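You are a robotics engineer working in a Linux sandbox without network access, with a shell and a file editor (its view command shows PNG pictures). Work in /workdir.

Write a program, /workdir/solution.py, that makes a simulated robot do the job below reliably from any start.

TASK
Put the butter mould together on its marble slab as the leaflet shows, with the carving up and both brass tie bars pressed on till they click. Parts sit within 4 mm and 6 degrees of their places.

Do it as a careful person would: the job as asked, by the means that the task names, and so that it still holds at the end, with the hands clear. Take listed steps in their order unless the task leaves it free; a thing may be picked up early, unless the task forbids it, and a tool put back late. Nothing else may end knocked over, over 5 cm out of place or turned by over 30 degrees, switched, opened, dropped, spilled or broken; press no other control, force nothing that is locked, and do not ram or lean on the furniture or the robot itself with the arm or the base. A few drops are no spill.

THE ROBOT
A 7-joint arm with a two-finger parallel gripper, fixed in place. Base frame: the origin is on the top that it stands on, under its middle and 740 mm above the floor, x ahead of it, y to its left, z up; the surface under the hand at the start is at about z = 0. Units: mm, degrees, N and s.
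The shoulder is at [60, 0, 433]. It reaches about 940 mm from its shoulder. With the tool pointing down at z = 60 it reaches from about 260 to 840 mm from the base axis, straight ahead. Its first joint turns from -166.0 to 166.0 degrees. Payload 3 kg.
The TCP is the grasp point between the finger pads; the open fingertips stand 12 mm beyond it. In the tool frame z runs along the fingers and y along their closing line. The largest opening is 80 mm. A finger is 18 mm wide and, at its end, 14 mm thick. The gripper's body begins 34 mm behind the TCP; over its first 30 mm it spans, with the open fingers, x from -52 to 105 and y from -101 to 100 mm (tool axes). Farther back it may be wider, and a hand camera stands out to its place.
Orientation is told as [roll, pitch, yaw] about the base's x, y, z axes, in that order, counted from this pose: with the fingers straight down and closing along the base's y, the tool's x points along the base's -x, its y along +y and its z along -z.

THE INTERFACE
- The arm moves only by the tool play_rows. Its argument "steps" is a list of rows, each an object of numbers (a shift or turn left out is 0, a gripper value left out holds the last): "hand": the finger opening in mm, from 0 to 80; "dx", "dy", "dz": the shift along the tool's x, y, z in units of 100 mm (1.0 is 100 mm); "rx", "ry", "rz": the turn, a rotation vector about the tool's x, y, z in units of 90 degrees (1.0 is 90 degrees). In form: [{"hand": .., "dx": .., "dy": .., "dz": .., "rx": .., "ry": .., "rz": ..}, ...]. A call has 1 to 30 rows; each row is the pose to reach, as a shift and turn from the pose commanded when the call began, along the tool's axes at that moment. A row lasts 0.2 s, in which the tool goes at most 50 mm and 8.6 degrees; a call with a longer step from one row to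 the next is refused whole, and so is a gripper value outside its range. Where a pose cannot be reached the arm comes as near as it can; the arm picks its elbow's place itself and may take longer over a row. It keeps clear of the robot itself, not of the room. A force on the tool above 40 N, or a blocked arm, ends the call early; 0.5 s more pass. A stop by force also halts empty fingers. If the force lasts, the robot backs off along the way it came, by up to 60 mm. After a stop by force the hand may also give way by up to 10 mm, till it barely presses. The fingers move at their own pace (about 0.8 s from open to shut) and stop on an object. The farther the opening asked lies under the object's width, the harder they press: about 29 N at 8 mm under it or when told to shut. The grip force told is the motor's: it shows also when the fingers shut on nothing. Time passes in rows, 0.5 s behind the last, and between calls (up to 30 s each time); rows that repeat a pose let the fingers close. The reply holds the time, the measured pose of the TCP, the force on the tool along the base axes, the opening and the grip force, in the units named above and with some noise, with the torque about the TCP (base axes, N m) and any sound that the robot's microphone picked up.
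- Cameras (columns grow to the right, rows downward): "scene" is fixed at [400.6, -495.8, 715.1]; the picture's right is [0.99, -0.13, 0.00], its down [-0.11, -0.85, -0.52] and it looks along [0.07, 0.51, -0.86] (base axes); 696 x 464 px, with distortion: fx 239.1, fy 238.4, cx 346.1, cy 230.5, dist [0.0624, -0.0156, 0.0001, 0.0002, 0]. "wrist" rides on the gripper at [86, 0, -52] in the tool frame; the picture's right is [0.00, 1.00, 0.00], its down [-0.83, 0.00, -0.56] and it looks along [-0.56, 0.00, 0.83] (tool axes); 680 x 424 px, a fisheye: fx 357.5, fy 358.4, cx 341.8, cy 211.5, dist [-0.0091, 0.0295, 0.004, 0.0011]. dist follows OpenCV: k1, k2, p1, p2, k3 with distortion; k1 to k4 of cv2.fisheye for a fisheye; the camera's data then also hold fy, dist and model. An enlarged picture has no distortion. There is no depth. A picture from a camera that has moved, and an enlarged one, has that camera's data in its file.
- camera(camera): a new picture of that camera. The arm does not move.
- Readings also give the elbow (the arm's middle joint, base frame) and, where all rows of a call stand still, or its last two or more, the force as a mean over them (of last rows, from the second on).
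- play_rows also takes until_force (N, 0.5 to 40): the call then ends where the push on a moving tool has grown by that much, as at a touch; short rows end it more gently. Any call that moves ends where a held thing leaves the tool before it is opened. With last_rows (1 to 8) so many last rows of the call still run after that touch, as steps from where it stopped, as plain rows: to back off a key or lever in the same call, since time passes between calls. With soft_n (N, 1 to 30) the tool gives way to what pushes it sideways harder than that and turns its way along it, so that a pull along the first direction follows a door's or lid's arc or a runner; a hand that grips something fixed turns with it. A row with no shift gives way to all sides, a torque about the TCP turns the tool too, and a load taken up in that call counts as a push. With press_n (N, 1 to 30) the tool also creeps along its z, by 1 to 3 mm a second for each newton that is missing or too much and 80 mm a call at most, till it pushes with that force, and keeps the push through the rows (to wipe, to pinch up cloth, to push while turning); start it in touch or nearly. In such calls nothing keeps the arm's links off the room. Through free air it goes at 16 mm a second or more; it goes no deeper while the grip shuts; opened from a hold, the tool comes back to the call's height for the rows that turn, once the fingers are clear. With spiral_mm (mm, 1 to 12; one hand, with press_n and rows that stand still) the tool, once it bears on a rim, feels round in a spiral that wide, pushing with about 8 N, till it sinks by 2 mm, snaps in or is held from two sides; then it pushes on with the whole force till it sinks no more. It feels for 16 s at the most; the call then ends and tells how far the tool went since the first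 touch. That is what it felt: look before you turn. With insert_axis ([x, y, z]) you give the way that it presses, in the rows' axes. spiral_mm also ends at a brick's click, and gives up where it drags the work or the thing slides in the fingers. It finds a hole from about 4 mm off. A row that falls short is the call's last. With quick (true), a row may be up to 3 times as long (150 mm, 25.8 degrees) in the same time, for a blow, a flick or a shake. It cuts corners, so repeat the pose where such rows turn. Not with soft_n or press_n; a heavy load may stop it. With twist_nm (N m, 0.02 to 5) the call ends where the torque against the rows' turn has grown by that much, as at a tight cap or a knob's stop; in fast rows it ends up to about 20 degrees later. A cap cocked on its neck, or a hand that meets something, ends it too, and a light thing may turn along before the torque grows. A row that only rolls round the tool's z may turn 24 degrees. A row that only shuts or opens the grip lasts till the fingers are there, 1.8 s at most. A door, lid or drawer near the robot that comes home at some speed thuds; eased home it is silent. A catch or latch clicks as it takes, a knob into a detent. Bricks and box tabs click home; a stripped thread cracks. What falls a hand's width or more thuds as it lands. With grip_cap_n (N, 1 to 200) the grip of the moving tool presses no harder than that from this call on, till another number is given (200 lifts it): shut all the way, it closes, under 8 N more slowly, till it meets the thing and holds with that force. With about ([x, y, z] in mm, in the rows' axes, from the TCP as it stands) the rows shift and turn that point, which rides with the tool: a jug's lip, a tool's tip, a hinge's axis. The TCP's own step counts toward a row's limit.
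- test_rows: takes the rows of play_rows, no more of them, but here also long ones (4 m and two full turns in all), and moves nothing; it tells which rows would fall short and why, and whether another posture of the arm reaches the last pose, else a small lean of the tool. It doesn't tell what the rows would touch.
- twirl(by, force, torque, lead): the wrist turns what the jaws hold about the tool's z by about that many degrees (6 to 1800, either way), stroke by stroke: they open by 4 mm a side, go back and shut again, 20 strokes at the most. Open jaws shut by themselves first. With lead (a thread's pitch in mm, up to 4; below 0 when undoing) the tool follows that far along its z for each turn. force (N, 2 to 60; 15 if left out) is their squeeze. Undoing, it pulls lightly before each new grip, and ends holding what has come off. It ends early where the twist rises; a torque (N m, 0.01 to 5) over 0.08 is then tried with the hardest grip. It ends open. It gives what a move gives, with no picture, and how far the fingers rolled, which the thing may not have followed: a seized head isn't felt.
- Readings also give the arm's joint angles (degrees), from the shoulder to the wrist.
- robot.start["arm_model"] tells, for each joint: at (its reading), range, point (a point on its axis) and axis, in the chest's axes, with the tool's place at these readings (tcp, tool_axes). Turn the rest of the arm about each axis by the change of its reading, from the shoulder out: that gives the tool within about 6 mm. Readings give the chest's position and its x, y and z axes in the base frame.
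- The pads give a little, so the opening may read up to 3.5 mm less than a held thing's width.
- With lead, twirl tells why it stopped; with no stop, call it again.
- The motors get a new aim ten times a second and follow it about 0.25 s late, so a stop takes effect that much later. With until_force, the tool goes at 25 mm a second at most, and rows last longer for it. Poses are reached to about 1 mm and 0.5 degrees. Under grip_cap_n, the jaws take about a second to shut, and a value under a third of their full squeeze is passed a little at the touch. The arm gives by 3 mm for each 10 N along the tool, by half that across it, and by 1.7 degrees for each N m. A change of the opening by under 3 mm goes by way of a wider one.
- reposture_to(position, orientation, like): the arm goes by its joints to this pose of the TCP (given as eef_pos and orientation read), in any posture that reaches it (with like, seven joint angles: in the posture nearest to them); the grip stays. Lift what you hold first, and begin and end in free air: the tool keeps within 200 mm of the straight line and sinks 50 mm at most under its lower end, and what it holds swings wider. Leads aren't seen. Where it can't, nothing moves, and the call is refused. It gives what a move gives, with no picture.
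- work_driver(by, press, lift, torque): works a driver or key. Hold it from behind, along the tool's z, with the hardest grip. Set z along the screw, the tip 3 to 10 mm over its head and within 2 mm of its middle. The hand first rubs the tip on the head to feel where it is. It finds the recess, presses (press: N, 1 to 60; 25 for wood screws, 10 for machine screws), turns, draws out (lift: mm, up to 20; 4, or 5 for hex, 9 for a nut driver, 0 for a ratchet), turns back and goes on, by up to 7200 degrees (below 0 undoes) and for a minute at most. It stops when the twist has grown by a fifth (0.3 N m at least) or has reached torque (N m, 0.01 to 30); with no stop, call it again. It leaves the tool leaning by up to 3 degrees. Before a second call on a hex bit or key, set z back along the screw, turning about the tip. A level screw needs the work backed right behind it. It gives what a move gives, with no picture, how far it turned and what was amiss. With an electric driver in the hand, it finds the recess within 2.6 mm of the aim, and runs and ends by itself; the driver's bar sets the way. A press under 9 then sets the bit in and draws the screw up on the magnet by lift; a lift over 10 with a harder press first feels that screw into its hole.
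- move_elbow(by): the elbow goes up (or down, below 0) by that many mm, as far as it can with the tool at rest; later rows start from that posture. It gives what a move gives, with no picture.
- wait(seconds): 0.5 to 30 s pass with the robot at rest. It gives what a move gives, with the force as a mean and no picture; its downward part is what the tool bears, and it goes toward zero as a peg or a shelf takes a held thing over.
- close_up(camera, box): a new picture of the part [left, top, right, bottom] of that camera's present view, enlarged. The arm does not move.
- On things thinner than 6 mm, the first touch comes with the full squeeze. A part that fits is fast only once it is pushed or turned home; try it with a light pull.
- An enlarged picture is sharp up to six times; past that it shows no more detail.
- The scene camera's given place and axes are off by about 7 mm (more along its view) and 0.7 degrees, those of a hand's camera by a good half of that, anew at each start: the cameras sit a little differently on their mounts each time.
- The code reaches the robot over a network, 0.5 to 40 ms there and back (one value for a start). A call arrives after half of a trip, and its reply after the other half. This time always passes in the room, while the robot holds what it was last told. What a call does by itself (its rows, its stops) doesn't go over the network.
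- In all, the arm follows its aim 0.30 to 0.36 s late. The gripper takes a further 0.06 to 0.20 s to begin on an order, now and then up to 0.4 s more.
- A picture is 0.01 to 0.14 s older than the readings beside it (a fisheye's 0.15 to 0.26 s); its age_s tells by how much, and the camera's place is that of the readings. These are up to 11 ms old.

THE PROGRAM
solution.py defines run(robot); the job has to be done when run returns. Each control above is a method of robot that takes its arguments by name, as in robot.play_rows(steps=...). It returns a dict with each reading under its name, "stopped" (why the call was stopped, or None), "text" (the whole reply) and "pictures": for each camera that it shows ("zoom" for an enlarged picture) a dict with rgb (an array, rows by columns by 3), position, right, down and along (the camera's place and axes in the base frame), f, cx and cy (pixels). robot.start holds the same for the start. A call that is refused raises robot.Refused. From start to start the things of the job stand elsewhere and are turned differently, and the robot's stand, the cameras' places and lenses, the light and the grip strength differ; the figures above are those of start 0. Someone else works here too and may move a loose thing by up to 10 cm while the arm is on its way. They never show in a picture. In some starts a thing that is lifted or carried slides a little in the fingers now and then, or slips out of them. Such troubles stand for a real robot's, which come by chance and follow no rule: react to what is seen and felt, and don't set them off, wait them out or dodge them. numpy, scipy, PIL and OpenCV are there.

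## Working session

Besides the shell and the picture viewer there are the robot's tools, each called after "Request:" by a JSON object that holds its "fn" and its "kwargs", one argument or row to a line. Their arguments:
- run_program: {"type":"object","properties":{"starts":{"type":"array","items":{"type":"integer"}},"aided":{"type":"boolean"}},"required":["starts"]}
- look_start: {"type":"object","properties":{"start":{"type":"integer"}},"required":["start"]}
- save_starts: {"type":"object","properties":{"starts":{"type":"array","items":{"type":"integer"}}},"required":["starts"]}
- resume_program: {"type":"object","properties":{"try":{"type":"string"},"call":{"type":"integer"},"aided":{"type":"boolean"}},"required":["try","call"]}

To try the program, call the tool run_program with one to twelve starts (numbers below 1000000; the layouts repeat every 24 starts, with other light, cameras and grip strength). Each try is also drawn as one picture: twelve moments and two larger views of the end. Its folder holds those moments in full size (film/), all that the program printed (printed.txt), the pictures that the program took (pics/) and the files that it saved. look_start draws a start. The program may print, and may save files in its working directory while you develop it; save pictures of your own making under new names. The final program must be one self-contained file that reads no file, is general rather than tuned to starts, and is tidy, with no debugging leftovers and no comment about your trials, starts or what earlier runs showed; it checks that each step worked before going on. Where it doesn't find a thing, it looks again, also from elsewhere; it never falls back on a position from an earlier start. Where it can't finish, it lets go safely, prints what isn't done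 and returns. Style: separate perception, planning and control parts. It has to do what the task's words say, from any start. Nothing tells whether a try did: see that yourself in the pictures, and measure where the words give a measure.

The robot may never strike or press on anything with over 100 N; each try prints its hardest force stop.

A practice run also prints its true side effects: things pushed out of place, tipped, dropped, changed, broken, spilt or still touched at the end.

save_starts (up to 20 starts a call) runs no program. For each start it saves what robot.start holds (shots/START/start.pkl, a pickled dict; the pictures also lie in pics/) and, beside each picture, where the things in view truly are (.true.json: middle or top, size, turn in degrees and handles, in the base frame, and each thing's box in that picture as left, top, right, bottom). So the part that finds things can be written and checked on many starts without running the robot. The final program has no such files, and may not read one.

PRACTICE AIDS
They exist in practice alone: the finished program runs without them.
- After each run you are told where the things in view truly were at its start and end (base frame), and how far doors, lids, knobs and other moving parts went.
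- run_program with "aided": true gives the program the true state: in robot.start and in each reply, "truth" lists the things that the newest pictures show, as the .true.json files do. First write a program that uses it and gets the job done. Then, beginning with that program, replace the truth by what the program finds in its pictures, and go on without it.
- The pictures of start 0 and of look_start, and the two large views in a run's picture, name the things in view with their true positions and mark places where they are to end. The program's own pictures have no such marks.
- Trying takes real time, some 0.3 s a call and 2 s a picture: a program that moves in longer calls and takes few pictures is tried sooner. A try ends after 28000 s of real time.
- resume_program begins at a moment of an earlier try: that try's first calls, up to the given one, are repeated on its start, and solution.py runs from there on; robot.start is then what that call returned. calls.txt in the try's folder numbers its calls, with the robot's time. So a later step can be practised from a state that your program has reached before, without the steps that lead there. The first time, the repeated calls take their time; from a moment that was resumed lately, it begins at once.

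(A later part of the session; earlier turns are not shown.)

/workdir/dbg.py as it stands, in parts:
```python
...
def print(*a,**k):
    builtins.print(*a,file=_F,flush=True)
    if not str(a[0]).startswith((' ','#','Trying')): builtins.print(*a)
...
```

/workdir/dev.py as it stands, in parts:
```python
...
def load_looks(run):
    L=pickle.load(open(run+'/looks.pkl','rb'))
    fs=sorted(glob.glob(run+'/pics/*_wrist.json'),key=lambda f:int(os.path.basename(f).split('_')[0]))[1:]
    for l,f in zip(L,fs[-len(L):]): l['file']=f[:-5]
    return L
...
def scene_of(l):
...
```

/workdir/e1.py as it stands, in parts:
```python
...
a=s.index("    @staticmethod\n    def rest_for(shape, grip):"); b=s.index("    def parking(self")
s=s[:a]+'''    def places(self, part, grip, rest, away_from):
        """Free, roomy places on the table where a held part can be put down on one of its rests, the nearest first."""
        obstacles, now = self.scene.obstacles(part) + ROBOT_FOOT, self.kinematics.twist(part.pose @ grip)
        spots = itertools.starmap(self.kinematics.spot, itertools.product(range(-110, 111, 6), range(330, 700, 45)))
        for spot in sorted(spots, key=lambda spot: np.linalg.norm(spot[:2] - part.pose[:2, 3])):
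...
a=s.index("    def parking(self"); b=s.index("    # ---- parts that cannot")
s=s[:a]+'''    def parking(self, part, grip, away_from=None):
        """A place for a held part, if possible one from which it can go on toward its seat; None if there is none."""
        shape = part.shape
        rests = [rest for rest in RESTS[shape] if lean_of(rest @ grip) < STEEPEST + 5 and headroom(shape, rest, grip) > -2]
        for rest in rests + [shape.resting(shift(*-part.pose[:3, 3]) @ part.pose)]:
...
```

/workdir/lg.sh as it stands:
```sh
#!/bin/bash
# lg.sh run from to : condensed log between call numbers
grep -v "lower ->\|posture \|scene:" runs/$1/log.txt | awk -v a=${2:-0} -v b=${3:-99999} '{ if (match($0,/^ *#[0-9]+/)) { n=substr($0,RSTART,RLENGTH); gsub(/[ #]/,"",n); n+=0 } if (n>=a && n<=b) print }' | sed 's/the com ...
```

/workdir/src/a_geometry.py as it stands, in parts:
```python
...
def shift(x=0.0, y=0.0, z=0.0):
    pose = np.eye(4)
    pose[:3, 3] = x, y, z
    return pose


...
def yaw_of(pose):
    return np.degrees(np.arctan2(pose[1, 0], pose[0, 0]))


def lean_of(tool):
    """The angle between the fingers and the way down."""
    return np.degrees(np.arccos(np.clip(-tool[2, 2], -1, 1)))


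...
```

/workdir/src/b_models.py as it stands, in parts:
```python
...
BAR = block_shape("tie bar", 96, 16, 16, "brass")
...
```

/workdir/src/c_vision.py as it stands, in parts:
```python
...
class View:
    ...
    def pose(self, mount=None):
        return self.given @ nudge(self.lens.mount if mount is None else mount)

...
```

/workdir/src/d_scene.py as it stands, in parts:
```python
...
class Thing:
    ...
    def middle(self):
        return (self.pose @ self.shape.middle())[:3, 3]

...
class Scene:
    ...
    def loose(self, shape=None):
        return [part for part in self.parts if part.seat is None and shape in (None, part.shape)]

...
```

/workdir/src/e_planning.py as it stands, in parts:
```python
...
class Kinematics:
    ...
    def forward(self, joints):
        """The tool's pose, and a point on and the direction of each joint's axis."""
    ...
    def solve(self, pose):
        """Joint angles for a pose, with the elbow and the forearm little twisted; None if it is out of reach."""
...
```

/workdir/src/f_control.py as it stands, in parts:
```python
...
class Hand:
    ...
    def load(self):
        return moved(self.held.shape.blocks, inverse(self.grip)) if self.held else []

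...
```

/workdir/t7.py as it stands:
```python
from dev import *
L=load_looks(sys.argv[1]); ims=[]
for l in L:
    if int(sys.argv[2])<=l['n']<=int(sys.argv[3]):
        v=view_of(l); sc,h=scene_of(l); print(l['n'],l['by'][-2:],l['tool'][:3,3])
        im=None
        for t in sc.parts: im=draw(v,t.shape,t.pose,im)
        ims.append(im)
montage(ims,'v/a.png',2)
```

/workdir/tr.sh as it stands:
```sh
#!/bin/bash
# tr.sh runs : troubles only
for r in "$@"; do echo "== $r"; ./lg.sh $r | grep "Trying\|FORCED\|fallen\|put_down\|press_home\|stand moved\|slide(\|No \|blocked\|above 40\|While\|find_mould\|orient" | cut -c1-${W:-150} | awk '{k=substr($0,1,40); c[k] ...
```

```bash
cd /workdir && export OMP_NUM_THREADS=1 OPENBLAS_NUM_THREADS=1; python3 t7.py runs/023_start23 334 346;  sed -n 93,113p runs/023_start23/log.txt; python3 - <<'E'
from dev import *
L=load_looks('runs/023_start23')
for l in L:
    if 334<=l['n']<=356:
        print(l['n'],[(t['name'],t['centre'],t['yaw'],t.get('tilt')) for t in l['truth'] if 'bar' in t['name'] or 'slab' in t['name']])
        sc,h=scene_of(l); print('   est',sc.slab.pose[:3,3],yaw_of(sc.slab.pose), h and (h.middle(),yaw_of(h.pose)))
E
```

```text
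336 ['line_up', 'look_at_held'] [238.  550.9 137. ]
340 ['line_up', 'look_at_held'] [237.  552.5 110.2]
     seating [ 1.1  0.  -0.6 -0.  -0.5  0. ] sup 0.91 n122 d0.7
#315 t505 take(G(tie bar at [269.6  23.8] grip [12.   0.  16.6] [ 0. 10.  0.] roll 0))
     tie bar -> True [-5.1  0.5  0.   0.  -0.   0.2] sup 0.80 n108 d1.7
#330 t535 line_up(P([75.  0. 76.] 90))
     tie bar -> True [-1.4  0.4 -0.8 -0.2  1.9 -0.2] sup 0.66 n77 d0.8
     mould -> True [-0.3 -0.4  0. ] z1.1 sup 0.74 n764 d0.1
     tie bar -> True [ 0.1 -0.2  0.2  0.1  0.3 -0.1] sup 0.71 n79 d0.6
     mould -> True [ 0.3 -0.1 -0. ] z0.9 sup 0.74 n634 d0.1
#346 t556 insert(P([75.  0. 76.] 90))
     lower -> -0.3 [ 0.6 -0.5]
#347 t559 feel_in()
   #348 play_rows pos [230.6, 547.6, 101.8] op 15.6: the tool went since the first touch: [-7.3, -5.6, -1.3]
     lower -> 6.1 [-6.2  4.9]
#349 t571 feel_in()
   #350 play_rows pos [227.8, 542.8, 92.8] op 15.6: the tool went since the first touch: [-1.7, -5.4, -8.4] | stopped in row 3: it sank and bears again, or is held from two sides; the commanded pose is now the measured one
     lower -> -2.0 [-8.6 10. ]
     lower -> -2.2 [-8.5 10.2]
#354 t590 press_home(tie bar)
     lower -> -0.3 [-0.3 -0.1]
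     lower -> -0.8 [-0.4 -0.2]
#360 t604 take(G(butter press at [315.8 259.7] grip [ 0.  0. 62.] [0. 0. 0.] roll 0))
336 [('marble slab', [240.0, 477.0, 43.0], -97.0, 0), ('brass tie bar', [231.0, 402.0, 84.0], 83.0, 0), ('brass tie bar', [243.0, 550.0, 128.0], -97.0, 1)]
   est [239.44 476.47   0.2 ] 82.71178911780716 (array([249.58, 549.44, 128.26]), np.float64(172.96526995660804))
340 [('marble slab', [240.0, 477.0, 43.0], -97.0, 0), ('brass tie bar', [231.0, 402.0, 84.0], 83.0, 0), ('brass tie bar', [241.0, 552.0, 101.0], -97.0, 2)]
   est [239.75 476.1    1.09] 82.73014255394095 (array([249.3 , 550.47, 100.17]), np.float64(172.81308710943037))
```

View /workdir/v/a.png

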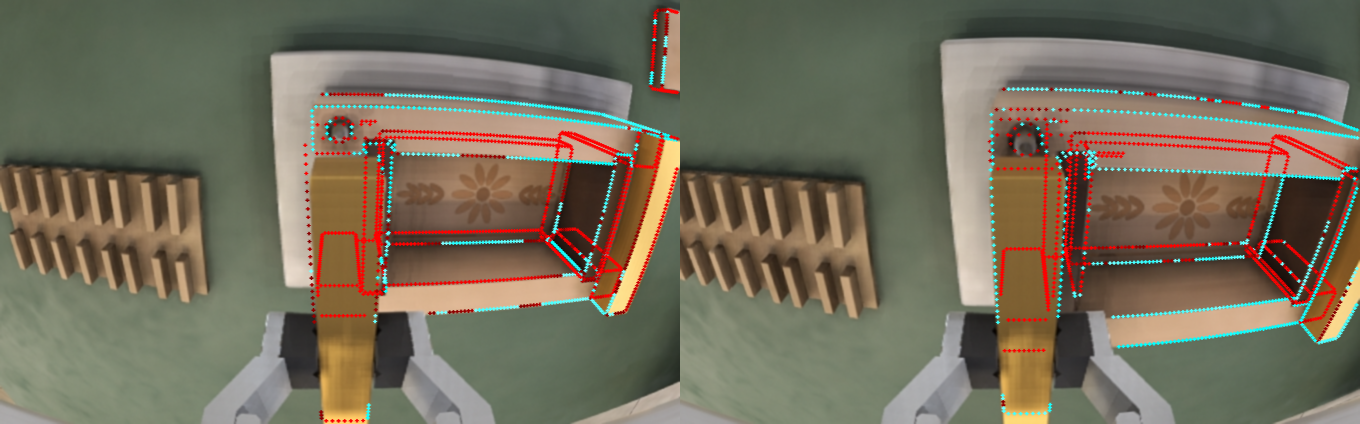

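```bash
cd /workdir && export OMP_NUM_THREADS=1 OPENBLAS_NUM_THREADS=1; python3 t7.py runs/023_start23 316 330; python3 - <<'E'
from dev import *
L=load_looks('runs/023_start23')
for l in L:
    if 316<=l['n']<=330:
        print(l['n'],[(t['name'],t['centre'],t['yaw'],t.get('tilt')) for t in l['truth'] if 'bar' in t['name']])
        sc,h=scene_of(l); print([(p.middle(),yaw_of(p.pose)) for p in sc.loose(BAR)])
E
./lg.sh 023_start17 325 400 | head -50
```

```text
324 ['sight', 'look_from'] [295.5  22.1 100.6]
324 [('brass tie bar', [231.0, 402.0, 84.0], 83.0, 0), ('brass tie bar', [271.0, 25.0, 8.0], 87.0, 0)]
[(array([269.6 ,  23.84,   8.  ]), np.float64(-3.1317623364447))]
#325 t661 put_aside()
 #328 REFUSED reposture_to it found no way there; nothing moved
 side board -> True [ 0.8 1.2 0.4 0.1 0.3 -0.2] sup 0.90 n147 d0.8
#331 t671 put_down(P([ 69.4 667.1 85. ] 120))
 #337 play_rows pos [74.1, 641.2, 85.5] op 61.7: (row 1: the arm would meet the robot's body; short by 6.0 mm and 0.0 degrees)
Trying again: the hand was held up on its way
#338 t683 take(G(side board at [ 69.4 667.1] grip [ 0. 0. 54.] [ 0. 45. 0.] roll 0))
 #341 play_rows pos [74.3, 641.1, 85.5] op 61.9: (row 1: the arm would meet the robot's body; short by 8.0 mm and 0.0 degrees)
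Trying again: the hand was held up on its way
#342 t690 take(G(side board at [ 69.4 667.1] grip [ 0. 0. 54.] [ 0. 45. 0.] roll 0))
 #345 play_rows pos [74.3, 641.1, 85.4] op 61.8: (row 1: the arm would meet the robot's body; short by 8.0 mm and 0.0 degrees)
Trying again: the hand was held up on its way
#346 t697 take(G(side board at [ 69.4 667.1] grip [ 0. 0. 54.] [ 0. 45. 0.] roll 0))
 #349 play_rows pos [74.3, 641.1, 85.4] op 61.9: (row 1: the arm would meet the robot's body; short by 8.0 mm and 0.0 degrees)
Trying again: the hand was held up on its way
#350 t704 take(G(side board at [ 69.4 667.1] grip [ 0. 0. 54.] [ 0. 45. 0.] roll 0))
 #353 play_rows pos [74.3, 641.0, 85.3] op 62.1: (row 1: the arm would meet the robot's body; short by 8.0 mm and 0.0 degrees)
Trying again: the hand was held up on its way
#354 t711 take(G(side board at [ 69.4 667.1] grip [ 0. 0. 54.] [ 0. 45. 0.] roll 0))
 #357 play_rows pos [74.3, 641.1, 85.3] op 61.9: (row 1: the arm would meet the robot's body; short by 8.0 mm and 0.0 degrees)
Trying again: the hand was held up on its way
#358 t719 take(G(side board at [ 69.4 667.1] grip [ 0. 0. 54.] [ 0. 45. 0.] roll 0))
 #361 play_rows pos [74.3, 641.1, 85.5] op 61.9: (row 1: the arm would meet the robot's body; short by 8.0 mm and 0.0 degrees)
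Trying again: the hand was held up on its way
#362 t726 take(G(side board at [ 69.4 667.1] grip [ 0. 0. 54.] [ 0. 45. 0.] roll 0))
 #365 play_rows pos [74.3, 641.1, 85.4] op 61.7: (row 1: the arm would meet the robot's body; short by 7.0 mm and 0.0 degrees)
Trying again: the hand was held up on its way
#366 t732 take(G(side board at [ 69.4 667.1] grip [ 0. 0. 54.] [ 0. 45. 0.] roll 0))
 #369 play_rows pos [74.3, 641.0, 85.4] op 61.7: (row 1: the arm would meet the robot's body; short by 7.0 mm and 0.0 degrees)
Trying again: the hand was held up on its way
#370 t740 take(G(side board at [ 69.4 667.1] grip [ 0. 0. 54.] [ 0. 45. 0.] roll 0))
 #373 play_rows pos [74.3, 641.0, 85.3] op 62.0: (row 1: the arm would meet the robot's body; short by 8.0 mm and 0.0 degrees)
Trying again: the hand was held up on its way
#374 t747 take(G(side board at [ 69.4 667.1] grip [ 0. 0. 54.] [ 0. 45. 0.] roll 0))
 #377 play_rows pos [74.4, 641.0, 85.3] op 61.7: (row 1: the arm would meet the robot's body; short by 8.0 mm and 0.0 degrees)
Trying again: the hand was held up on its way
#378 t754 take(G(side board at [ 69.4 667.1] grip [ 0. 0. 54.] [ 0. 45. 0.] roll 0))
 #381 play_rows pos [74.3, 641.0, 86.0] op 61.6: (row 1: the arm would meet the robot's body; short by 8.0 mm and 0.0 degrees)
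Trying again: the hand was held up on its way
#382 t761 take(G(side board at [ 69.4 667.1] grip [ 0. 0. 54.] [ 0. 45. 0.] roll 0))
 #385 play_rows pos [74.3, 641.0, 86.0] op 61.7: (row 1: the arm would meet the robot's body; short by 8.0 mm and 0.0 degrees)
Trying again: the hand was held up on its way
#386 t768 take(G(side board at [ 69.4 667.1] grip [ 0. 0. 54.] [ 0. 45. 0.] roll 0))
 #389 play_rows pos [74.3, 641.0, 85.9] op 62.0: (row 1: the arm would meet the robot's body; short by 8.0 mm and 0.0 degrees)
Trying again: the hand was held up on its way
#390 t775 take(G(side board at [ 69.4 667.1] grip [ 0. 0. 54.] [ 0. 45. 0.] roll 0))
 #393 play_rows pos [74.3, 641.0, 85.8] op 62.0: (row 1: the arm would meet the robot's body; short by 8.0 mm and 0.0 degrees)
Trying again: the hand was held up on its way
#394 t782 take(G(side board at [ 69.4 667.1] grip [ 0. 0. 54.] [ 0. 45. 0.] roll 0))
 #397 play_rows pos [74.3, 641.0, 85.7] op 62.0: (row 1: the arm would meet the robot's body; short by 8.0 mm and 0.0 degrees)
```

View /workdir/v/a.png

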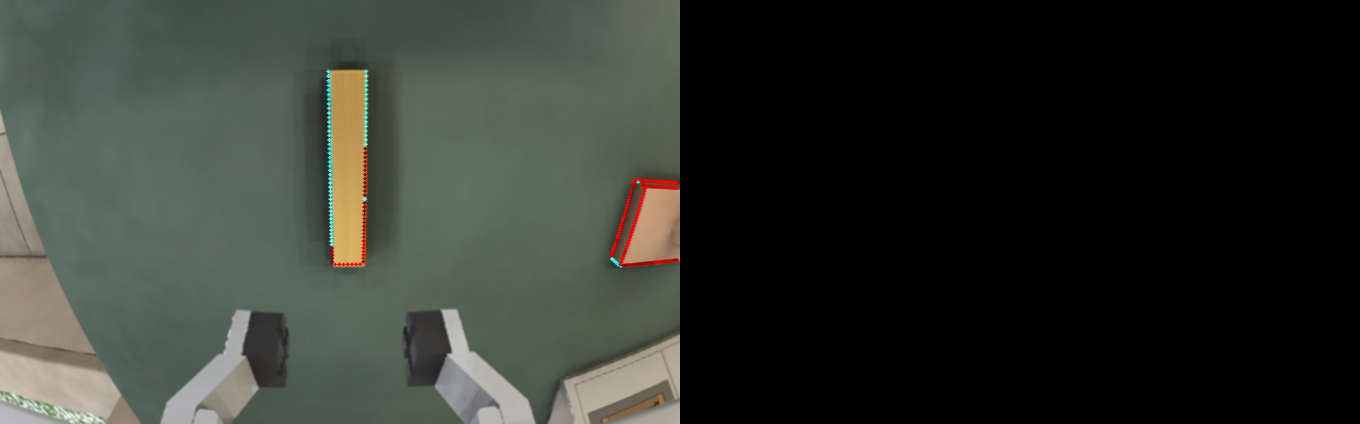

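```bash
cd /workdir && export OMP_NUM_THREADS=1 OPENBLAS_NUM_THREADS=1; grep -n "posture\|straighten" runs/023_start17/log.txt | tail -8; sed -n 326,342p runs/023_start17/calls.txt | cut -c1-220; cat dev_looks.py; ls runs/023_start17/film; python3 - <<'E'
from dev import *
L=load_looks('runs/023_start17')
l=L[-1]; print(l['n'],l['tool'],lean_of(l['tool']))
st=pickle.load(open('shots/17/start.pkl','rb')); K=Kinematics(st); print(K.solve(l['tool']),K.low,K.high)
E
```

```text
3:     posture [ 20.   1. -45. 119.   0.  92.  -0.] [-25.   0.   0. 119.   0.  92.  -0.]
4:     posture [-23.   0. -52. 119.   0.  93.  -0.] [-75.   0.  -0. 119.  -0.  93.  -0.]
77:   #328 REFUSED reposture_to it found no way there; nothing moved
326 663.5 s play_rows
327 668.5 s play_rows
328 669.9 s play_rows
329 670.9 s wait
330 671.0 s camera
331 673.4 s play_rows
332 675.7 s play_rows
333 678.4 s play_rows
334 679.5 s play_rows
335 681.2 s play_rows
336 682.1 s play_rows
337 683.1 s wait
338 686.5 s play_rows
339 688.4 s play_rows
340 689.3 s play_rows
341 690.4 s wait
342 693.6 s play_rows
from dev import *
L=pickle.load(open(sys.argv[1]+'/looks.pkl','rb'))
if len(sys.argv)==2:
    print([(i,l['tag']) for i,l in enumerate(L)])
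else:
    ims=[]
    for i in sys.argv[2:]:
        l=L[int(i)]; im=l['pic']['rgb'].copy(); cv2.putText(im,i+' '+l['tag'],(5,15),0,0.5,(255,255,0)); ims.append(im)
    montage(ims,'v/looks.png',2 if len(ims)<=6 else 3,680 if len(ims)<=6 else 520)
00_0s.png
01_24s.png
02_61s.png
03_92s.png
04_135s.png
05_188s.png
06_264s.png
07_341s.png
08_470s.png
09_595s.png
10_775s.png
11_859s.png
439 [[ -0.57  -0.81  -0.1  304.3 ]
 [ -0.8    0.58  -0.14 342.2 ]
 [  0.17   0.    -0.99 262.5 ]
 [  0.     0.     0.     1.  ]] 9.90050000165777
[ 54.47  -0.09   0.01 145.17   0.13  44.82  -0.14] [-160.  -96. -160.   36. -160.  -29. -203.] [160.  96. 160. 173. 160. 175. 113.]
```

View /workdir/runs/023_start17/film.png

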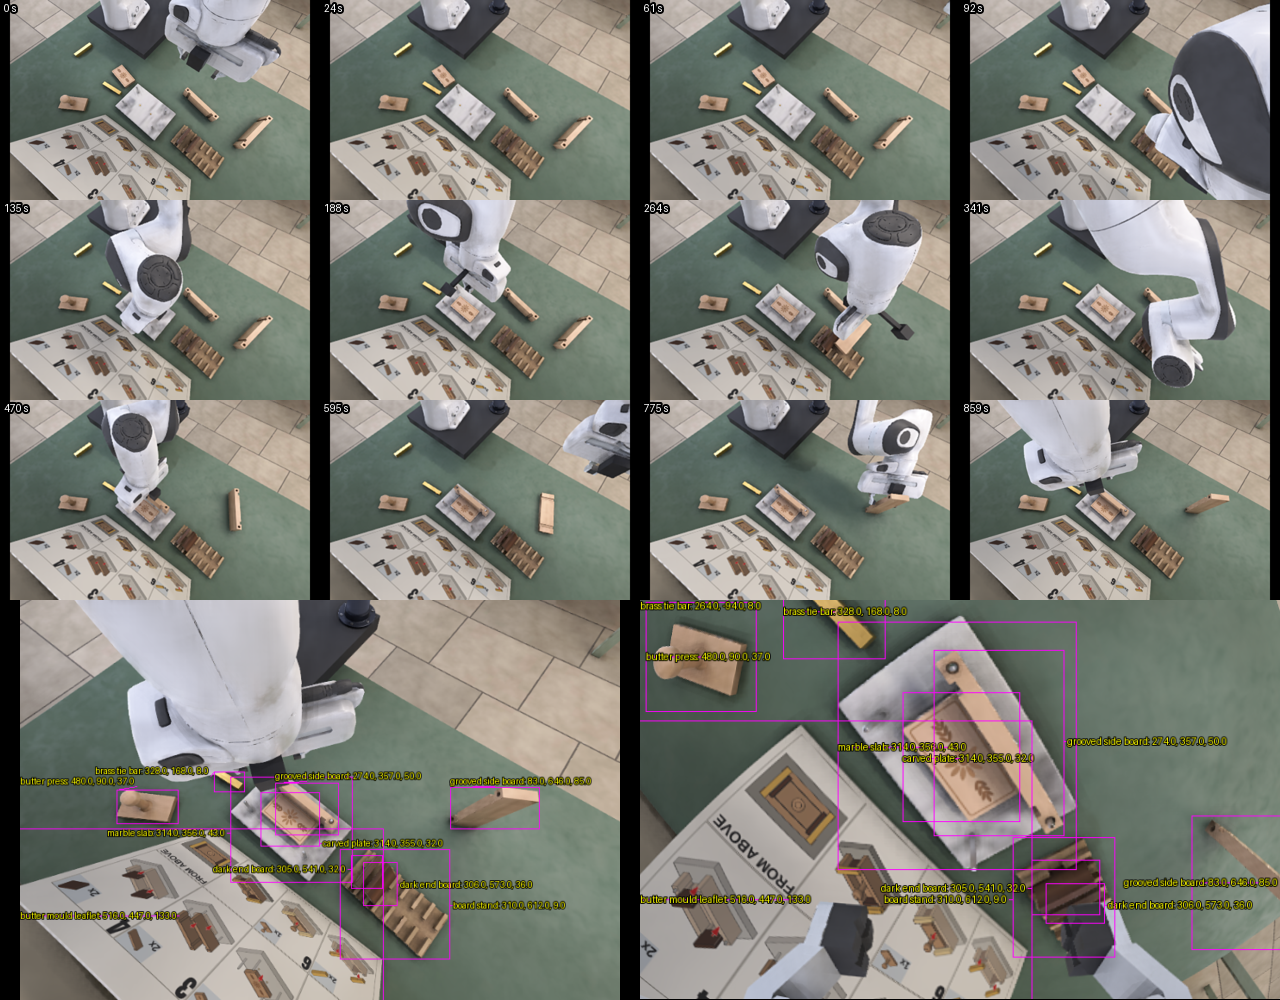

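```bash
cd /workdir && export OMP_NUM_THREADS=1 OPENBLAS_NUM_THREADS=1; grep -rl "test_rows" --include=*.py . | head; grep -rh -A12 "test_rows" runs/00[1-4]*/printed.txt | head -40; python3 - <<'E'
from dev import *
L=load_looks('runs/023_start17')
l=[l for l in L if l['n']==330][0]; T=l['tool']; print(T,lean_of(T),l['grip'])
st=pickle.load(open('shots/17/start.pkl','rb')); K=Kinematics(st)
P=shift(z=-85)@T
for p in (T,P,P@shift(z=-10),P@shift(z=-85),shift(z=85)@P@shift(z=-85)):
    q=K.solve(p); print(q); 
    if q is not None:
        _,pts,ax=K.forward(q); print('   elbow',pts[3],'wrist',pts[5])
print(st['arm_model']['range'])
E
grep -h "meet the robot" runs/*/log.txt | cut -c1-150 | awk '!s[substr($0,1,60)]++' | grep -v "74\.[1-4], 641" | head -20
```

```text
./probe1.py
./runs/014_start9/solution.py
./runs/006_start1/solution.py
./runs/015_start9/solution.py
./probe2.py
   #82 play_rows pos [229.1, 43.8, 114.9] op 0.0: out of reach, approached as far as the arm can: row 11 (row 11: the arm would meet the robot's body;
   #86 play_rows pos [233.6, 45.2, 115.7] op 0.0: out of reach, approached as far as the arm can: row 11 (row 11: the arm would meet the robot's body;
   #91 play_rows pos [223.7, 43.0, 111.7] op 0.0: out of reach, approached as far as the arm can: row 1 (row 1: the arm would meet the robot's body; s
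   #57 play_rows pos [216.9, -3.9, 79.6] op 0.2: out of reach, approached as far as the arm can: row 13 (row 13: the arm would meet the robot's body; 
   #59 play_rows pos [216.9, -4.0, 79.6] op 0.2: out of reach, approached as far as the arm can: row 1 (row 1: the arm would meet the robot's body; sh
   #61 play_rows pos [216.9, -4.0, 79.6] op 0.2: out of reach, approached as far as the arm can: row 1 (row 1: the arm would meet the robot's body; sh
   #63 play_rows pos [216.9, -4.0, 79.6] op 0.2: out of reach, approached as far as the arm can: row 1 (row 1: the arm would meet the robot's body; sh
   #65 play_rows pos [216.9, -4.0, 79.6] op 0.2: out of reach, approached as far as the arm can: row 1 (row 1: the arm would meet the robot's body; sh
   #67 play_rows pos [216.9, -4.0, 79.6] op 0.2: out of reach, approached as far as the arm can: row 1 (row 1: the arm would meet the robot's body; sh
   #69 play_rows pos [216.9, -4.0, 79.6] op 0.2: out of reach, approached as far as the arm can: row 1 (row 1: the arm would meet the robot's body; sh
   #71 play_rows pos [216.9, -4.0, 79.6] op 0.2: out of reach, approached as far as the arm can: row 1 (row 1: the arm would meet the robot's body; sh
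   #73 play_rows pos [216.9, -4.0, 79.6] op 0.2: out of reach, approached as far as the arm can: row 1 (row 1: the arm would meet the robot's body; sh
   #75 play_rows pos [216.9, -4.0, 79.6] op 0.2: out of reach, approached as far as the arm can: row 1 (row 1: the arm would meet the robot's body; sh
   #77 play_rows pos [216.9, -4.0, 79.6] op 0.2: out of reach, approached as far as the arm can: row 1 (row 1: the arm would meet the robot's body; sh
   #79 play_rows pos [216.9, -4.0, 79.6] op 0.2: out of reach, approached as far as the arm can: row 1 (row 1: the arm would meet the robot's body; sh
   #81 play_rows pos [216.9, -4.0, 79.6] op 0.2: out of reach, approached as far as the arm can: row 1 (row 1: the arm would meet the robot's body; sh
   #83 play_rows pos [216.9, -4.0, 79.6] op 0.2: out of reach, approached as far as the arm can: row 1 (row 1: the arm would meet the robot's body; sh
   #85 play_rows pos [216.9, -4.0, 79.6] op 0.2: out of reach, approached as far as the arm can: row 1 (row 1: the arm would meet the robot's body; sh
   #87 play_rows pos [216.9, -4.0, 79.6] op 0.2: out of reach, approached as far as the arm can: row 1 (row 1: the arm would meet the robot's body; sh
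   #88 play_rows pos [216.7, -4.3, 96.6] op 0.2: out of reach, approached as far as the arm can: row 2 (row 2: the arm would meet the robot's body; shTraceback (most recent call last):
  File "<stdin>", line 3, in <module>
IndexError: list index out of range
```

```bash
cd /workdir && export OMP_NUM_THREADS=1 OPENBLAS_NUM_THREADS=1; cat probe2.py | head -60; head -c 1500 runs/015_start9/printed.txt; python3 - <<'E'
from dev import *
L=load_looks('runs/023_start17')
l=[l for l in L if 329<=l['n']<=332][0]; T=l['tool']; print(T,lean_of(T),l['grip'])
st=pickle.load(open('shots/17/start.pkl','rb')); K=Kinematics(st)
P=shift(z=-85)@T
for p in (T,P,P@shift(z=-10),P@shift(z=-85),shift(z=85)@P@shift(z=-85)):
    q=K.solve(p); print(q); 
    if q is not None:
        _,pts,ax=K.forward(q); print('   elbow',pts[3],'wrist',pts[5])
print(st['arm_model']['range'])
E
```

```text
import pickle
def run(robot):
    arm=Arm(robot); K=arm.kinematics; rng=np.random.default_rng(1); out=[]
    arm.glide(shift(z=400-arm.pose[2,3])@arm.pose,40)
    C=Clearance(K,[],30)
    for yaw in (0,60,120,180,240,300):
        home=shift(420,0,380)@turn(z=yaw)@TOOL_DOWN; q=K.solve(home)
        if q is None: continue
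        arm.swing_to(home,q); n=0
        while n<70:
            r=rng.uniform(130,300); z=rng.choice([15,30,60,100,130,160]); pitch=rng.choice([0,0,10,-10,20,-20,30,-30,40,-40]); b=rng.uniform(-25,25)
            T=shift(60+r*np.cos(np.radians(b)),r*np.sin(np.radians(b)),z)@turn(z=yaw+b+rng.uniform(-30,30))@turn(y=pitch)@TOOL_DOWN
            if not C.fits(T,3): continue
            n+=1
            way=[shift(*(140*C.outward(T)+60*UP))@T,shift(z=50)@T,T]
            rows=[]
            for w in way:
                st=inverse(arm.pose)@w; v=np.r_[st[:3,3]/100,rotation_vector(st)/90]; rows.append(dict(zip(("dx","dy","dz","rx","ry","rz"),v.tolist())))
            rep=robot.test_rows(steps=rows); out.append((T,way,rep['text']))
        pickle.dump(out,open('probe.pkl','wb'))
    print(out[0][2]); print(out[1][2])
every row is in reach
every row is in reach
[[ -0.55  -0.5    0.67  75.9 ]
 [ -0.33   0.87   0.38 640.  ]
 [ -0.77  -0.01  -0.64 170.7 ]
 [  0.     0.     0.     1.  ]] 50.00183059525898 [[-0.77 -0.   -0.64  0.33]
 [ 0.64  0.   -0.77  8.2 ]
 [ 0.   -1.    0.   26.  ]
 [ 0.    0.    0.    1.  ]]
[147.28  58.55 -55.11 116.63 -21.86  14.1  104.2 ]
   elbow [-150.96  216.04  557.71] wrist [ -7.16 494.46 320.8 ]
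[144.94  71.17 -51.18 110.7  -13.43  10.64 105.03]
   elbow [-161.57  234.12  486.11] wrist [ -6.59 495.11 236.73]
[146.2   70.07 -51.51 111.88 -13.62  11.1  105.15]
   elbow [-165.52  228.75  492.53] wrist [-13.18 491.41 243.3 ]
[155.31  61.36 -54.16 119.16 -17.02  16.01 107.36]
   elbow [-185.12  186.4   542.11] wrist [-61.82 464.84 293.94]
[154.74  44.6  -55.94 122.04 -35.47  24.07 113.  ]
   elbow [-141.28  170.62  625.62] wrist [-58.81 470.08 385.11]
[[-164.0, 164.0], [-99.0, 99.0], [-164.0, 164.0], [6.0, 174.0], [-164.0, 164.0], [-33.0, 179.0], [-209.0, 119.0]]
```

```bash
cd /workdir && export OMP_NUM_THREADS=1 OPENBLAS_NUM_THREADS=1; W=130 ./tr.sh 023_start10 023_start21 023_start14 023_start22 | grep -v "^ fallen.*None"; python3 - <<'E'
from PIL import Image
ims=[Image.open('/workdir/runs/023_start%d/film.png'%n) for n in (10,21,14)]
W=Image.new('RGB',(1280,1200))
for i,im in enumerate(ims): W.paste(im.crop((0,600,1280,1000)),(0,400*i))
W.save('/workdir/v/a.png')
E
```

```text
== 023_start10
 FORCED DROP tie bar at [378.8 -18.1 115.2] room 81 tilt [-2.8 14.9 -0. ]
Trying again: the tie bar slipped out of the fingers
 fallen tie bar -> [363.2 -22.6 8. ] att 2 up [ 0. -0. -100.] true ([364.0, -24.0, 8.0], 90, [0.0, 16.0])
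 fallen tie bar -> [363.5 -22.3 8. ] att 0 up [ 0. 0. 100.] true ([364.0, -24.0, 8.0], 90, [0.0, 16.0])
 orient ['0.00', '-0.58', '-0.08', '0.00'] up [ 0. 0. 100.]
#124 t266 put_down(P([ 412.4 -128.5 0. ] 0))
#132 t280 slide(Slide(carved plate at [194.5 86.7] by [100. 0.]))
 stand moved [-8.4 -1.4 0.3]
 fallen carved plate -> [293.6 88.1 8. ] att 0 up [ 0. 0. 100.] true ([294.0, 87.0, 8.0], 0, [0.0, 16.0])
 fallen carved plate -> [293.7 88. 8. ] att 2 up [ 0. -0. -100.] true ([294.0, 87.0, 8.0], 0, [0.0, 16.0])
 orient ['0.00', '0.35'] up [ 0. 0. 100.]
 FORCED DROP side board at [247.4 595.5 143.3] room 46 tilt [ 2.4 -10.6 -0. ]
Trying again: the side board slipped out of the fingers
 fallen side board -> [261.3 647.3 21.5] att 2 up [13. 99. 9.] true ([262.0, 646.0, 23.0], 95, [0.0, 45.0])
 fallen side board -> [261.2 647.1 21.8] att 2 up [13. 99. 9.] true ([262.0, 646.0, 23.0], 95, [0.0, 45.0])
#264 t563 put_down(P([362.5 645.9 85. ] 90))
#290 t616 put_down(P([425.6 584.9 0. ] 150))
 FORCED DROP side board at [372.3 340.3 130.4] room 49 tilt [-9. 1.7 0. ]
Trying again: the side board slipped out of the fingers
 stand moved [8.2 0.3 0.1]
 fallen side board -> [354. 369.5 19.3] att 2 up [-0. 88. 47.] true ([355.0, 369.0, 20.0], 62, [0.0, 40.0])
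 fallen side board -> [354.1 369.5 19.5] att 2 up [-0. 88. 47.] true ([355.0, 369.0, 20.0], 62, [0.0, 40.0])
Trying again: the side board cannot be reached
 fallen side board -> [354.4 369.8 19.3] att 2 up [-0. 88. 47.] true ([355.0, 369.0, 20.0], 62, [0.0, 40.0])
 fallen side board -> [354.3 369.6 19.7] att 2 up [-0. 88. 47.] true ([355.0, 369.0, 20.0], 62, [0.0, 40.0])
Trying again: the side board cannot be reached
 fallen side board -> [354.4 369.9 19.4] att 2 up [-0. 88. 47.] true ([355.0, 369.0, 20.0], 62, [0.0, 40.0])
 fallen side board -> [354.1 369.7 19.8] att 2 up [ 0. 88. 47.] true ([355.0, 369.0, 20.0], 62, [0.0, 40.0])
Trying again: the side board cannot be reached
 fallen side board -> [354.2 369.6 19.3] att 2 up [-0. 88. 48.] true ([355.0, 369.0, 20.0], 62, [0.0, 40.0])
 fallen side board -> [354.2 369.6 19.6] att 2 up [-0. 88. 47.] true ([355.0, 369.0, 20.0], 62, [0.0, 40.0])
Trying again: the side board cannot be reached
 fallen side board -> [354.4 369.7 19.3] att 2 up [-0. 88. 47.] true ([355.0, 369.0, 20.0], 62, [0.0, 40.0])
 fallen side board -> [354.2 369.6 19.7] att 2 up [-0. 88. 47.] true ([355.0, 369.0, 20.0], 62, [0.0, 40.0])
 fallen side board -> [354.3 369.7 19.4] att 2 up [-0. 88. 47.] true ([355.0, 369.0, 20.0], 62, [0.0, 40.0])
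 fallen side board -> [354.2 369.5 19.7] att 2 up [ 0. 88. 47.] true ([355.0, 369.0, 20.0], 62, [0.0, 40.0])
 fallen side board -> [354.2 369.5 19.2] att 2 up [-0. 88. 48.] true ([355.0, 369.0, 20.0], 62, [0.0, 40.0])
 fallen side board -> [354.1 369.5 19.6] att 2 up [-0. 88. 47.] true ([355.0, 369.0, 20.0], 62, [0.0, 40.0])
 fallen side board -> [354.4 369.7 19.4] att 2 up [-0. 88. 47.] true ([355.0, 369.0, 20.0], 62, [0.0, 40.0])
 fallen side board -> [354.3 369.6 19.7] att 2 up [-0. 88. 48.] true ([355.0, 369.0, 20.0], 62, [0.0, 40.0])
 fallen side board -> [354.3 369.8 19.4] att 2 up [ 0. 88. 47.] true ([355.0, 369.0, 20.0], 62, [0.0, 40.0])
 fallen side board -> [354. 369.6 19.8] att 2 up [ 0. 88. 47.] true ([355.0, 369.0, 20.0], 62, [0.0, 40.0])
 fallen side board -> [354.2 369.6 19.3] att 2 up [-0. 88. 48.] true ([355.0, 369.0, 20.0], 62, [0.0, 40.0])
 fallen side board -> [354.1 369.5 19.6] att 2 up [-0. 88. 47.] true ([355.0, 369.0, 20.0], 62, [0.0, 40.0])
 fallen side board -> [354.3 369.7 19.6] att 2 up [-0. 88. 47.] true ([355.0, 369.0, 20.0], 62, [0.0, 40.0])
 fallen side board -> [354.2 369.5 19.8] att 2 up [-0. 88. 47.] true ([355.0, 369.0, 20.0], 62, [0.0, 40.0])
 fallen side board -> [354.3 369.7 19.1] att 2 up [ 0. 88. 47.] true ([355.0, 369.0, 20.0], 62, [0.0, 40.0])
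 fallen side board -> [354.3 369.6 19.5] att 2 up [ 0. 88. 47.] true ([355.0, 369.0, 20.0], 62, [0.0, 40.0])
 fallen side board -> [354.2 369.6 19.1] att 2 up [-0. 88. 48.] true ([355.0, 369.0, 20.0], 62, [0.0, 40.0])
 fallen side board -> [354.3 369.6 19.4] att 2 up [-0. 88. 48.] true ([355.0, 369.0, 20.0], 62, [0.0, 40.0])
 fallen side board -> [354.3 369.6 19.5] att 2 up [-0. 88. 47.] true ([355.0, 369.0, 20.0], 62, [0.0, 40.0])
 fallen side board -> [354.3 369.5 19.9] att 2 up [-0. 88. 47.] true ([355.0, 369.0, 20.0], 62, [0.0, 40.0])
 fallen side board -> [354.3 369.8 19.3] att 2 up [-0. 88. 47.] true ([355.0, 369.0, 20.0], 62, [0.0, 40.0])
 fallen side board -> [354.3 369.7 19.6] att 2 up [ 0. 88. 47.] true ([355.0, 369.0, 20.0], 62, [0.0, 40.0])
== 023_start21
#88 t142 put_down(P([377.1 90.8 0. ] 30))
 FORCED DROP side board at [235. 476.8 150.4] room 27 tilt [ 0. -0. -0.]
Trying again: the side board slipped out of the fingers
 fallen side board -> [234.3 501.7 49.8] att 0 up [-29. -20. 94.] true ([233.0, 501.0, 51.0], 21, [0.0, 102.0])
 FORCED DROP side board at [168.4 793.2 138.5] room 82 tilt [8. 3.6 0. ]
Trying again: the side board slipped out of the fingers
 fallen side board -> [216.3 844.5 21. ] att 2 up [ 4. 93. 37.] true ([216.0, 843.0, 22.0], 112, [0.0, 44.0])
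 fallen side board -> [216.4 844.4 21.4] att 2 up [ 4. 93. 37.] true ([216.0, 843.0, 22.0], 112, [0.0, 44.0])
Trying again: the side board cannot be reached
 fallen side board -> [216.1 844.4 21. ] att 2 up [ 4. 93. 37.] true ([216.0, 843.0, 22.0], 112, [0.0, 44.0])
 fallen side board -> [216.2 844.4 21.4] att 2 up [ 4. 93. 37.] true ([216.0, 843.0, 22.0], 112, [0.0, 44.0])
Trying again: the side board cannot be reached
 fallen side board -> [216.2 844.8 20.3] att 2 up [ 4. 93. 37.] true ([216.0, 843.0, 22.0], 112, [0.0, 44.0])
 fallen side board -> [216.4 844.4 21.1] att 2 up [ 4. 93. 37.] true ([216.0, 843.0, 22.0], 112, [0.0, 44.0])
Trying again: the side board cannot be reached
 fallen side board -> [216.2 844.4 21.1] att 2 up [ 4. 93. 37.] true ([216.0, 843.0, 22.0], 112, [0.0, 44.0])
 fallen side board -> [216.4 844.5 21.4] att 2 up [ 4. 93. 37.] true ([216.0, 843.0, 22.0], 112, [0.0, 44.0])
Trying again: the side board cannot be reached
 fallen side board -> [216.3 844.3 20.7] att 2 up [ 4. 93. 37.] true ([216.0, 843.0, 22.0], 112, [0.0, 44.0])
 fallen side board -> [216.4 844.4 21.2] att 2 up [ 4. 93. 37.] true ([216.0, 843.0, 22.0], 112, [0.0, 44.0])
 fallen side board -> [216.1 844.7 20.4] att 2 up [ 4. 93. 37.] true ([216.0, 843.0, 22.0], 112, [0.0, 44.0])
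 fallen side board -> [216.3 844.4 21.2] att 2 up [ 4. 93. 37.] true ([216.0, 843.0, 22.0], 112, [0.0, 44.0])
 fallen side board -> [216.3 844.4 21.1] att 2 up [ 4. 93. 37.] true ([216.0, 843.0, 22.0], 112, [0.0, 44.0])
 fallen side board -> [216.3 844.5 21.3] att 2 up [ 4. 93. 37.] true ([216.0, 843.0, 22.0], 112, [0.0, 44.0])
 fallen side board -> [216.1 844.4 20.8] att 2 up [ 4. 93. 37.] true ([216.0, 843.0, 22.0], 112, [0.0, 44.0])
 fallen side board -> [216.2 844.3 21.4] att 2 up [ 5. 93. 37.] true ([216.0, 843.0, 22.0], 112, [0.0, 44.0])
 fallen side board -> [216.3 844.8 20.7] att 2 up [ 4. 93. 37.] true ([216.0, 843.0, 22.0], 112, [0.0, 44.0])
 fallen side board -> [216.4 844.5 21.4] att 2 up [ 4. 93. 37.] true ([216.0, 843.0, 22.0], 112, [0.0, 44.0])
 fallen side board -> [216.4 844.4 21.2] att 2 up [ 4. 93. 37.] true ([216.0, 843.0, 22.0], 112, [0.0, 44.0])
 fallen side board -> [216.4 844.4 21.4] att 2 up [ 4. 93. 37.] true ([216.0, 843.0, 22.0], 112, [0.0, 44.0])
 fallen side board -> [216.3 844.6 20.9] att 2 up [ 4. 93. 37.] true ([216.0, 843.0, 22.0], 112, [0.0, 44.0])
 fallen side board -> [216.2 844.8 20.6] att 2 up [ 5. 93. 37.] true ([216.0, 843.0, 22.0], 112, [0.0, 44.0])
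 fallen side board -> [216.2 844.5 21.4] att 2 up [ 4. 93. 37.] true ([216.0, 843.0, 22.0], 112, [0.0, 44.0])
 fallen side board -> [216.4 844.3 21.1] att 2 up [ 4. 93. 37.] true ([216.0, 843.0, 22.0], 112, [0.0, 44.0])
 fallen side board -> [216.1 844.6 20.9] att 2 up [ 4. 93. 36.] true ([216.0, 843.0, 22.0], 112, [0.0, 44.0])
 fallen side board -> [216.3 844.4 21.4] att 2 up [ 4. 93. 37.] true ([216.0, 843.0, 22.0], 112, [0.0, 44.0])
 fallen side board -> [216.3 844.7 20.5] att 2 up [ 5. 93. 36.] true ([216.0, 843.0, 22.0], 112, [0.0, 44.0])
 fallen side board -> [216.3 844.5 21.3] att 2 up [ 4. 93. 37.] true ([216.0, 843.0, 22.0], 112, [0.0, 44.0])
== 023_start14
#84 t140 put_down(P([377.1 91. 0. ] 30))
Trying again: the carved plate slipped out of the fingers
 stand moved [ 2.4 3. -0.3]
 fallen carved plate -> [381.7 82.1 8. ] att 0 up [ -0. 0. 100.] true ([380.0, 82.0, 8.0], 0, [0.0, 16.0])
 fallen carved plate -> [381.7 82.2 8. ] att 0 up [ 0. -0. 100.] true ([380.0, 82.0, 8.0], 0, [0.0, 16.0])
 orient ['0.33', '0.00'] up [ 0. -0. 100.]
 FORCED DROP side board at [ 635.3 -186.6 144.7] room 48 tilt [ 2.6 7.5 -0. ]
Trying again: the side board slipped out of the fingers
 stand moved [-3.9 -2.1 0.3]
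 fallen side board -> [563.9 -39.9 9. ] att 2 up [ -0. -100. 0.] true ([562.0, -40.0, 9.0], 90, [0.0, 18.0])
 fallen side board -> [563.5 -39.7 9. ] att 2 up [ -0. -100. 0.] true ([562.0, -40.0, 9.0], 90, [0.0, 18.0])
#230 t422 put_down(P([577.9 -93.5 85. ] -60))
#269 t500 put_down(P([569.6 -17.8 0. ] -60))
Trying again: the side board slipped out of the fingers
 fallen side board -> [ 863.2 -158.4 26. ] att 0 up [ 0. -0. 100.] true ([862.0, -158.0, 26.0], 0, [0.0, 52.0])
Trying again: the end board is no longer at its place
 fallen end board -> [ 662.7 -208.5 30.6] att 0 up [ 2. -16. 99.] true ([661.0, -208.0, 32.0], 10, [6.0, 59.0])
 fallen end board -> [ 619. -214.3 31.9] att 0 up [ 0. -15. 99.] true ([617.0, -214.0, 32.0], 10, [6.0, 59.0])
 FORCED DROP tie bar at [ 358. -170.8 135.8] room 34 tilt [ 5.9 -5.8 0. ]
Trying again: the tie bar slipped out of the fingers
 stand moved [-2.4 3.4 -1.3]
 fallen tie bar -> [ 368. -189.9 32. ] att 2 up [ -0. 100. 0.] true ([367.0, -189.0, 32.0], 0, [24.0, 40.0])
 fallen tie bar -> [ 368.1 -189.4 32. ] att 2 up [ -0. -100. -0.] true ([367.0, -189.0, 32.0], 0, [24.0, 40.0])
 orient ['0.00', '0.00', '-0.09', '-0.12'] up [ -0. -0. 100.]
Trying again: the tie bar cannot be reached
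 fallen tie bar -> [ 368.4 -189.3 32. ] att 2 up [ 0. 100. -0.] true ([367.0, -189.0, 32.0], 0, [24.0, 40.0])
 fallen tie bar -> [ 368.5 -189.1 32. ] att 0 up [ 0. -0. 100.] true ([367.0, -189.0, 32.0], 0, [24.0, 40.0])
 orient ['0.00', '-0.07', '-0.11', '0.00'] up [ 0. -0. 100.]
Trying again: the tie bar cannot be reached
 fallen tie bar -> [ 368.3 -189.1 32. ] att 2 up [ 0. 0. -100.] true ([367.0, -189.0, 32.0], 0, [24.0, 40.0])
 fallen tie bar -> [ 368.6 -189.1 32. ] att 2 up [ 0. -100. -0.] true ([367.0, -189.0, 32.0], 0, [24.0, 40.0])
 orient ['0.00', '0.00', '-0.06', '-0.12'] up [ 0. -0. 100.]
Trying again: the tie bar cannot be reached
 fallen tie bar -> [ 369. -189.9 31.4] att 2 up [ -1. -99. -17.] true ([367.0, -189.0, 32.0], 0, [24.0, 40.0])
 fallen tie bar -> [ 368.6 -189.3 32. ] att 0 up [ 0. 0. 100.] true ([367.0, -189.0, 32.0], 0, [24.0, 40.0])
 orient ['0.00', '0.00', '-0.13', '-0.32'] up [ 0. 0. 100.]
Trying again: the tie bar cannot be reached
 fallen tie bar -> [ 368.4 -189. 32. ] att 2 up [ 0. -100. -0.] true ([367.0, -189.0, 32.0], 0, [24.0, 40.0])
 fallen tie bar -> [ 368.2 -189.2 32. ] att 2 up [ 0. -100. 0.] true ([367.0, -189.0, 32.0], 0, [24.0, 40.0])
 orient ['0.00', '0.00', '-0.07', '-0.13'] up [ 0. 0. 100.]
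 fallen tie bar -> [ 368.1 -189.1 32. ] att 2 up [ -0. 100. 0.] true ([367.0, -189.0, 32.0], 0, [24.0, 40.0])
 fallen tie bar -> [ 368.1 -189.1 32. ] att 2 up [ 0. 100. 0.] true ([367.0, -189.0, 32.0], 0, [24.0, 40.0])
 orient ['-0.08', '-0.12', '0.00', '0.00'] up [ 0. -0. 100.]
 fallen tie bar -> [ 369.2 -189.8 31.3] att 2 up [ 1. 98. -18.] true ([367.0, -189.0, 32.0], 0, [24.0, 40.0])
 fallen tie bar -> [ 368.4 -189.5 32. ] att 2 up [ 0. -100. 0.] true ([367.0, -189.0, 32.0], 0, [24.0, 40.0])
 orient ['-0.18', '0.00', '0.00', '-0.13'] up [ 0. 0. 100.]
 fallen tie bar -> [ 368.3 -189.3 32. ] att 2 up [ 0. 100. 0.] true ([367.0, -189.0, 32.0], 0, [24.0, 40.0])
 fallen tie bar -> [ 368.5 -189. 32. ] att 2 up [ -0. -0. -100.] true ([367.0, -189.0, 32.0], 0, [24.0, 40.0])
 orient ['-0.12', '-0.07', '0.00', '0.00'] up [ -0. 0. 100.]
 fallen tie bar -> [ 368.1 -189.2 32. ] att 2 up [ 0. 0. -100.] true ([367.0, -189.0, 32.0], 0, [24.0, 40.0])
 fallen tie bar -> [ 368.5 -189.1 32. ] att 2 up [ -0. 0. -100.] true ([367.0, -189.0, 32.0], 0, [24.0, 40.0])
 orient ['-0.12', '0.00', '0.00', '-0.07'] up [ -0. -0. 100.]
 fallen tie bar -> [ 368.8 -190.3 32. ] att 2 up [ -0. -100. -0.] true ([367.0, -189.0, 32.0], 0, [24.0, 40.0])
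 fallen tie bar -> [ 368.6 -189.7 32. ] att 2 up [ 0. -100. 0.] true ([367.0, -189.0, 32.0], 0, [24.0, 40.0])
 orient ['-0.15', '0.00', '0.00', '-0.13'] up [ 0. 0. 100.]
 fallen tie bar -> [ 368.4 -189.2 32. ] att 2 up [ 0. 100. 0.] true ([367.0, -189.0, 32.0], 0, [24.0, 40.0])
 fallen tie bar -> [ 368.5 -189.2 32. ] att 2 up [ -0. -100. 0.] true ([367.0, -189.0, 32.0], 0, [24.0, 40.0])
 orient ['-0.08', '0.00', '0.00', '-0.12'] up [ -0. 0. 100.]
 fallen tie bar -> [ 368.2 -189.3 32. ] att 2 up [ 0. -100. 0.] true ([367.0, -189.0, 32.0], 0, [24.0, 40.0])
 fallen tie bar -> [ 368.3 -189.2 32. ] att 2 up [ -0. 100. -0.] true ([367.0, -189.0, 32.0], 0, [24.0, 40.0])
 orient ['0.00', '-0.13', '-0.07', '0.00'] up [ -0. 0. 100.]
 fallen tie bar -> [ 368.8 -189.5 31.6] att 2 up [ 1. 99. -14.] true ([367.0, -189.0, 32.0], 0, [24.0, 40.0])
 fallen tie bar -> [ 368.5 -189.4 32. ] att 2 up [ -0. 100. 0.] true ([367.0, -189.0, 32.0], 0, [24.0, 40.0])
 orient ['-0.14', '-0.14', '0.00', '0.00'] up [ -0. -0. 100.]
 fallen tie bar -> [ 368.3 -189.2 32. ] att 2 up [ -0. 100. 0.] true ([367.0, -189.0, 32.0], 0, [24.0, 40.0])
 fallen tie bar -> [ 368.4 -189.1 32. ] att 2 up [ 0. 0. -100.] true ([367.0, -189.0, 32.0], 0, [24.0, 40.0])
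 orient ['-0.11', '0.00', '0.00', '-0.06'] up [ 0. -0. 100.]
 fallen tie bar -> [ 369.1 -189. 32. ] att 2 up [ -0. -100. 0.] true ([367.0, -189.0, 32.0], 0, [24.0, 40.0])
 fallen tie bar -> [ 368.7 -189. 32. ] att 2 up [ 0. -0. -100.] true ([367.0, -189.0, 32.0], 0, [24.0, 40.0])
 orient ['-0.12', '-0.09', '0.00', '0.00'] up [ 0. 0. 100.]
== 023_start22
#84 t138 find_mould()
 FORCED DROP carved plate at [477.5 126.3 141.6] room 41 tilt [-10.6 -12. -0. ]
Trying again: the carved plate slipped out of the fingers
 fallen carved plate -> [451.2 121. 32. ] att 0 up [ 0. -0. 100.] true ([450.0, 119.0, 36.0], 5, [24.0, 47.0])
 fallen carved plate -> [451.1 120.8 32. ] att 0 up [ -0. 0. 100.] true ([450.0, 119.0, 36.0], 5, [24.0, 47.0])
 orient ['0.32', '0.00'] up [ -0. 0. 100.]
#136 t240 put_down(P([333.5 184.4 2.3] 46))
 FORCED DROP tie bar at [ 337.1 -179.3 124.5] room 35 tilt [ -3.8 -14.2 0. ]
Trying again: the tie bar slipped out of the fingers
 stand moved [8.5 1.7 0.5]
 fallen tie bar -> [ 331.9 -194.1 8. ] att 2 up [ 0. -100. -0.] true ([331.0, -195.0, 8.0], 0, [0.0, 16.0])
 fallen tie bar -> [ 332. -194.3 8. ] att 2 up [ 0. -0. -100.] true ([331.0, -195.0, 8.0], 0, [0.0, 16.0])
 orient ['-0.08', '-0.09', '0.00', '-0.12'] up [ 0. 0. 100.]
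Trying again: the hand was held up on its way
#417 t694 slide(Slide(tie bar at [ 331.7 -194.2] by [ 5.2 -29.5]))
Trying again: the hand was held up on its way
#425 t711 slide(Slide(tie bar at [ 332.3 -194.5] by [ 5.2 -29.5]))
Trying again: the hand was held up on its way
#437 t737 slide(Slide(tie bar at [ 332.1 -194.1] by [ 5.2 -29.5]))
Trying again: the hand was held up on its way
#447 t761 slide(Slide(tie bar at [ 332.1 -194.4] by [ 5.2 -29.5]))
 stand moved [13.5 0.3 -0.9]
 fallen tie bar -> [ 336.1 -217.5 8. ] att 2 up [ -0. -100. 0.] true ([336.0, -218.0, 8.0], 0, [0.0, 16.0])
 fallen tie bar -> [ 336.1 -217.2 8. ] att 2 up [ 0. 100. 0.] true ([336.0, -218.0, 8.0], 0, [0.0, 16.0])
 orient ['-0.11', '-0.06', '-0.06', '0.00'] up [ 0. -0. 100.]
 stand moved [-3.5 -3.1 0.5]
 fallen butter press -> [ 386.4 -125.3 5.9] att 0 up [ 0. -0. 100.] true ([386.0, -126.0, 37.0], 0, [0.0, 74.0])
```

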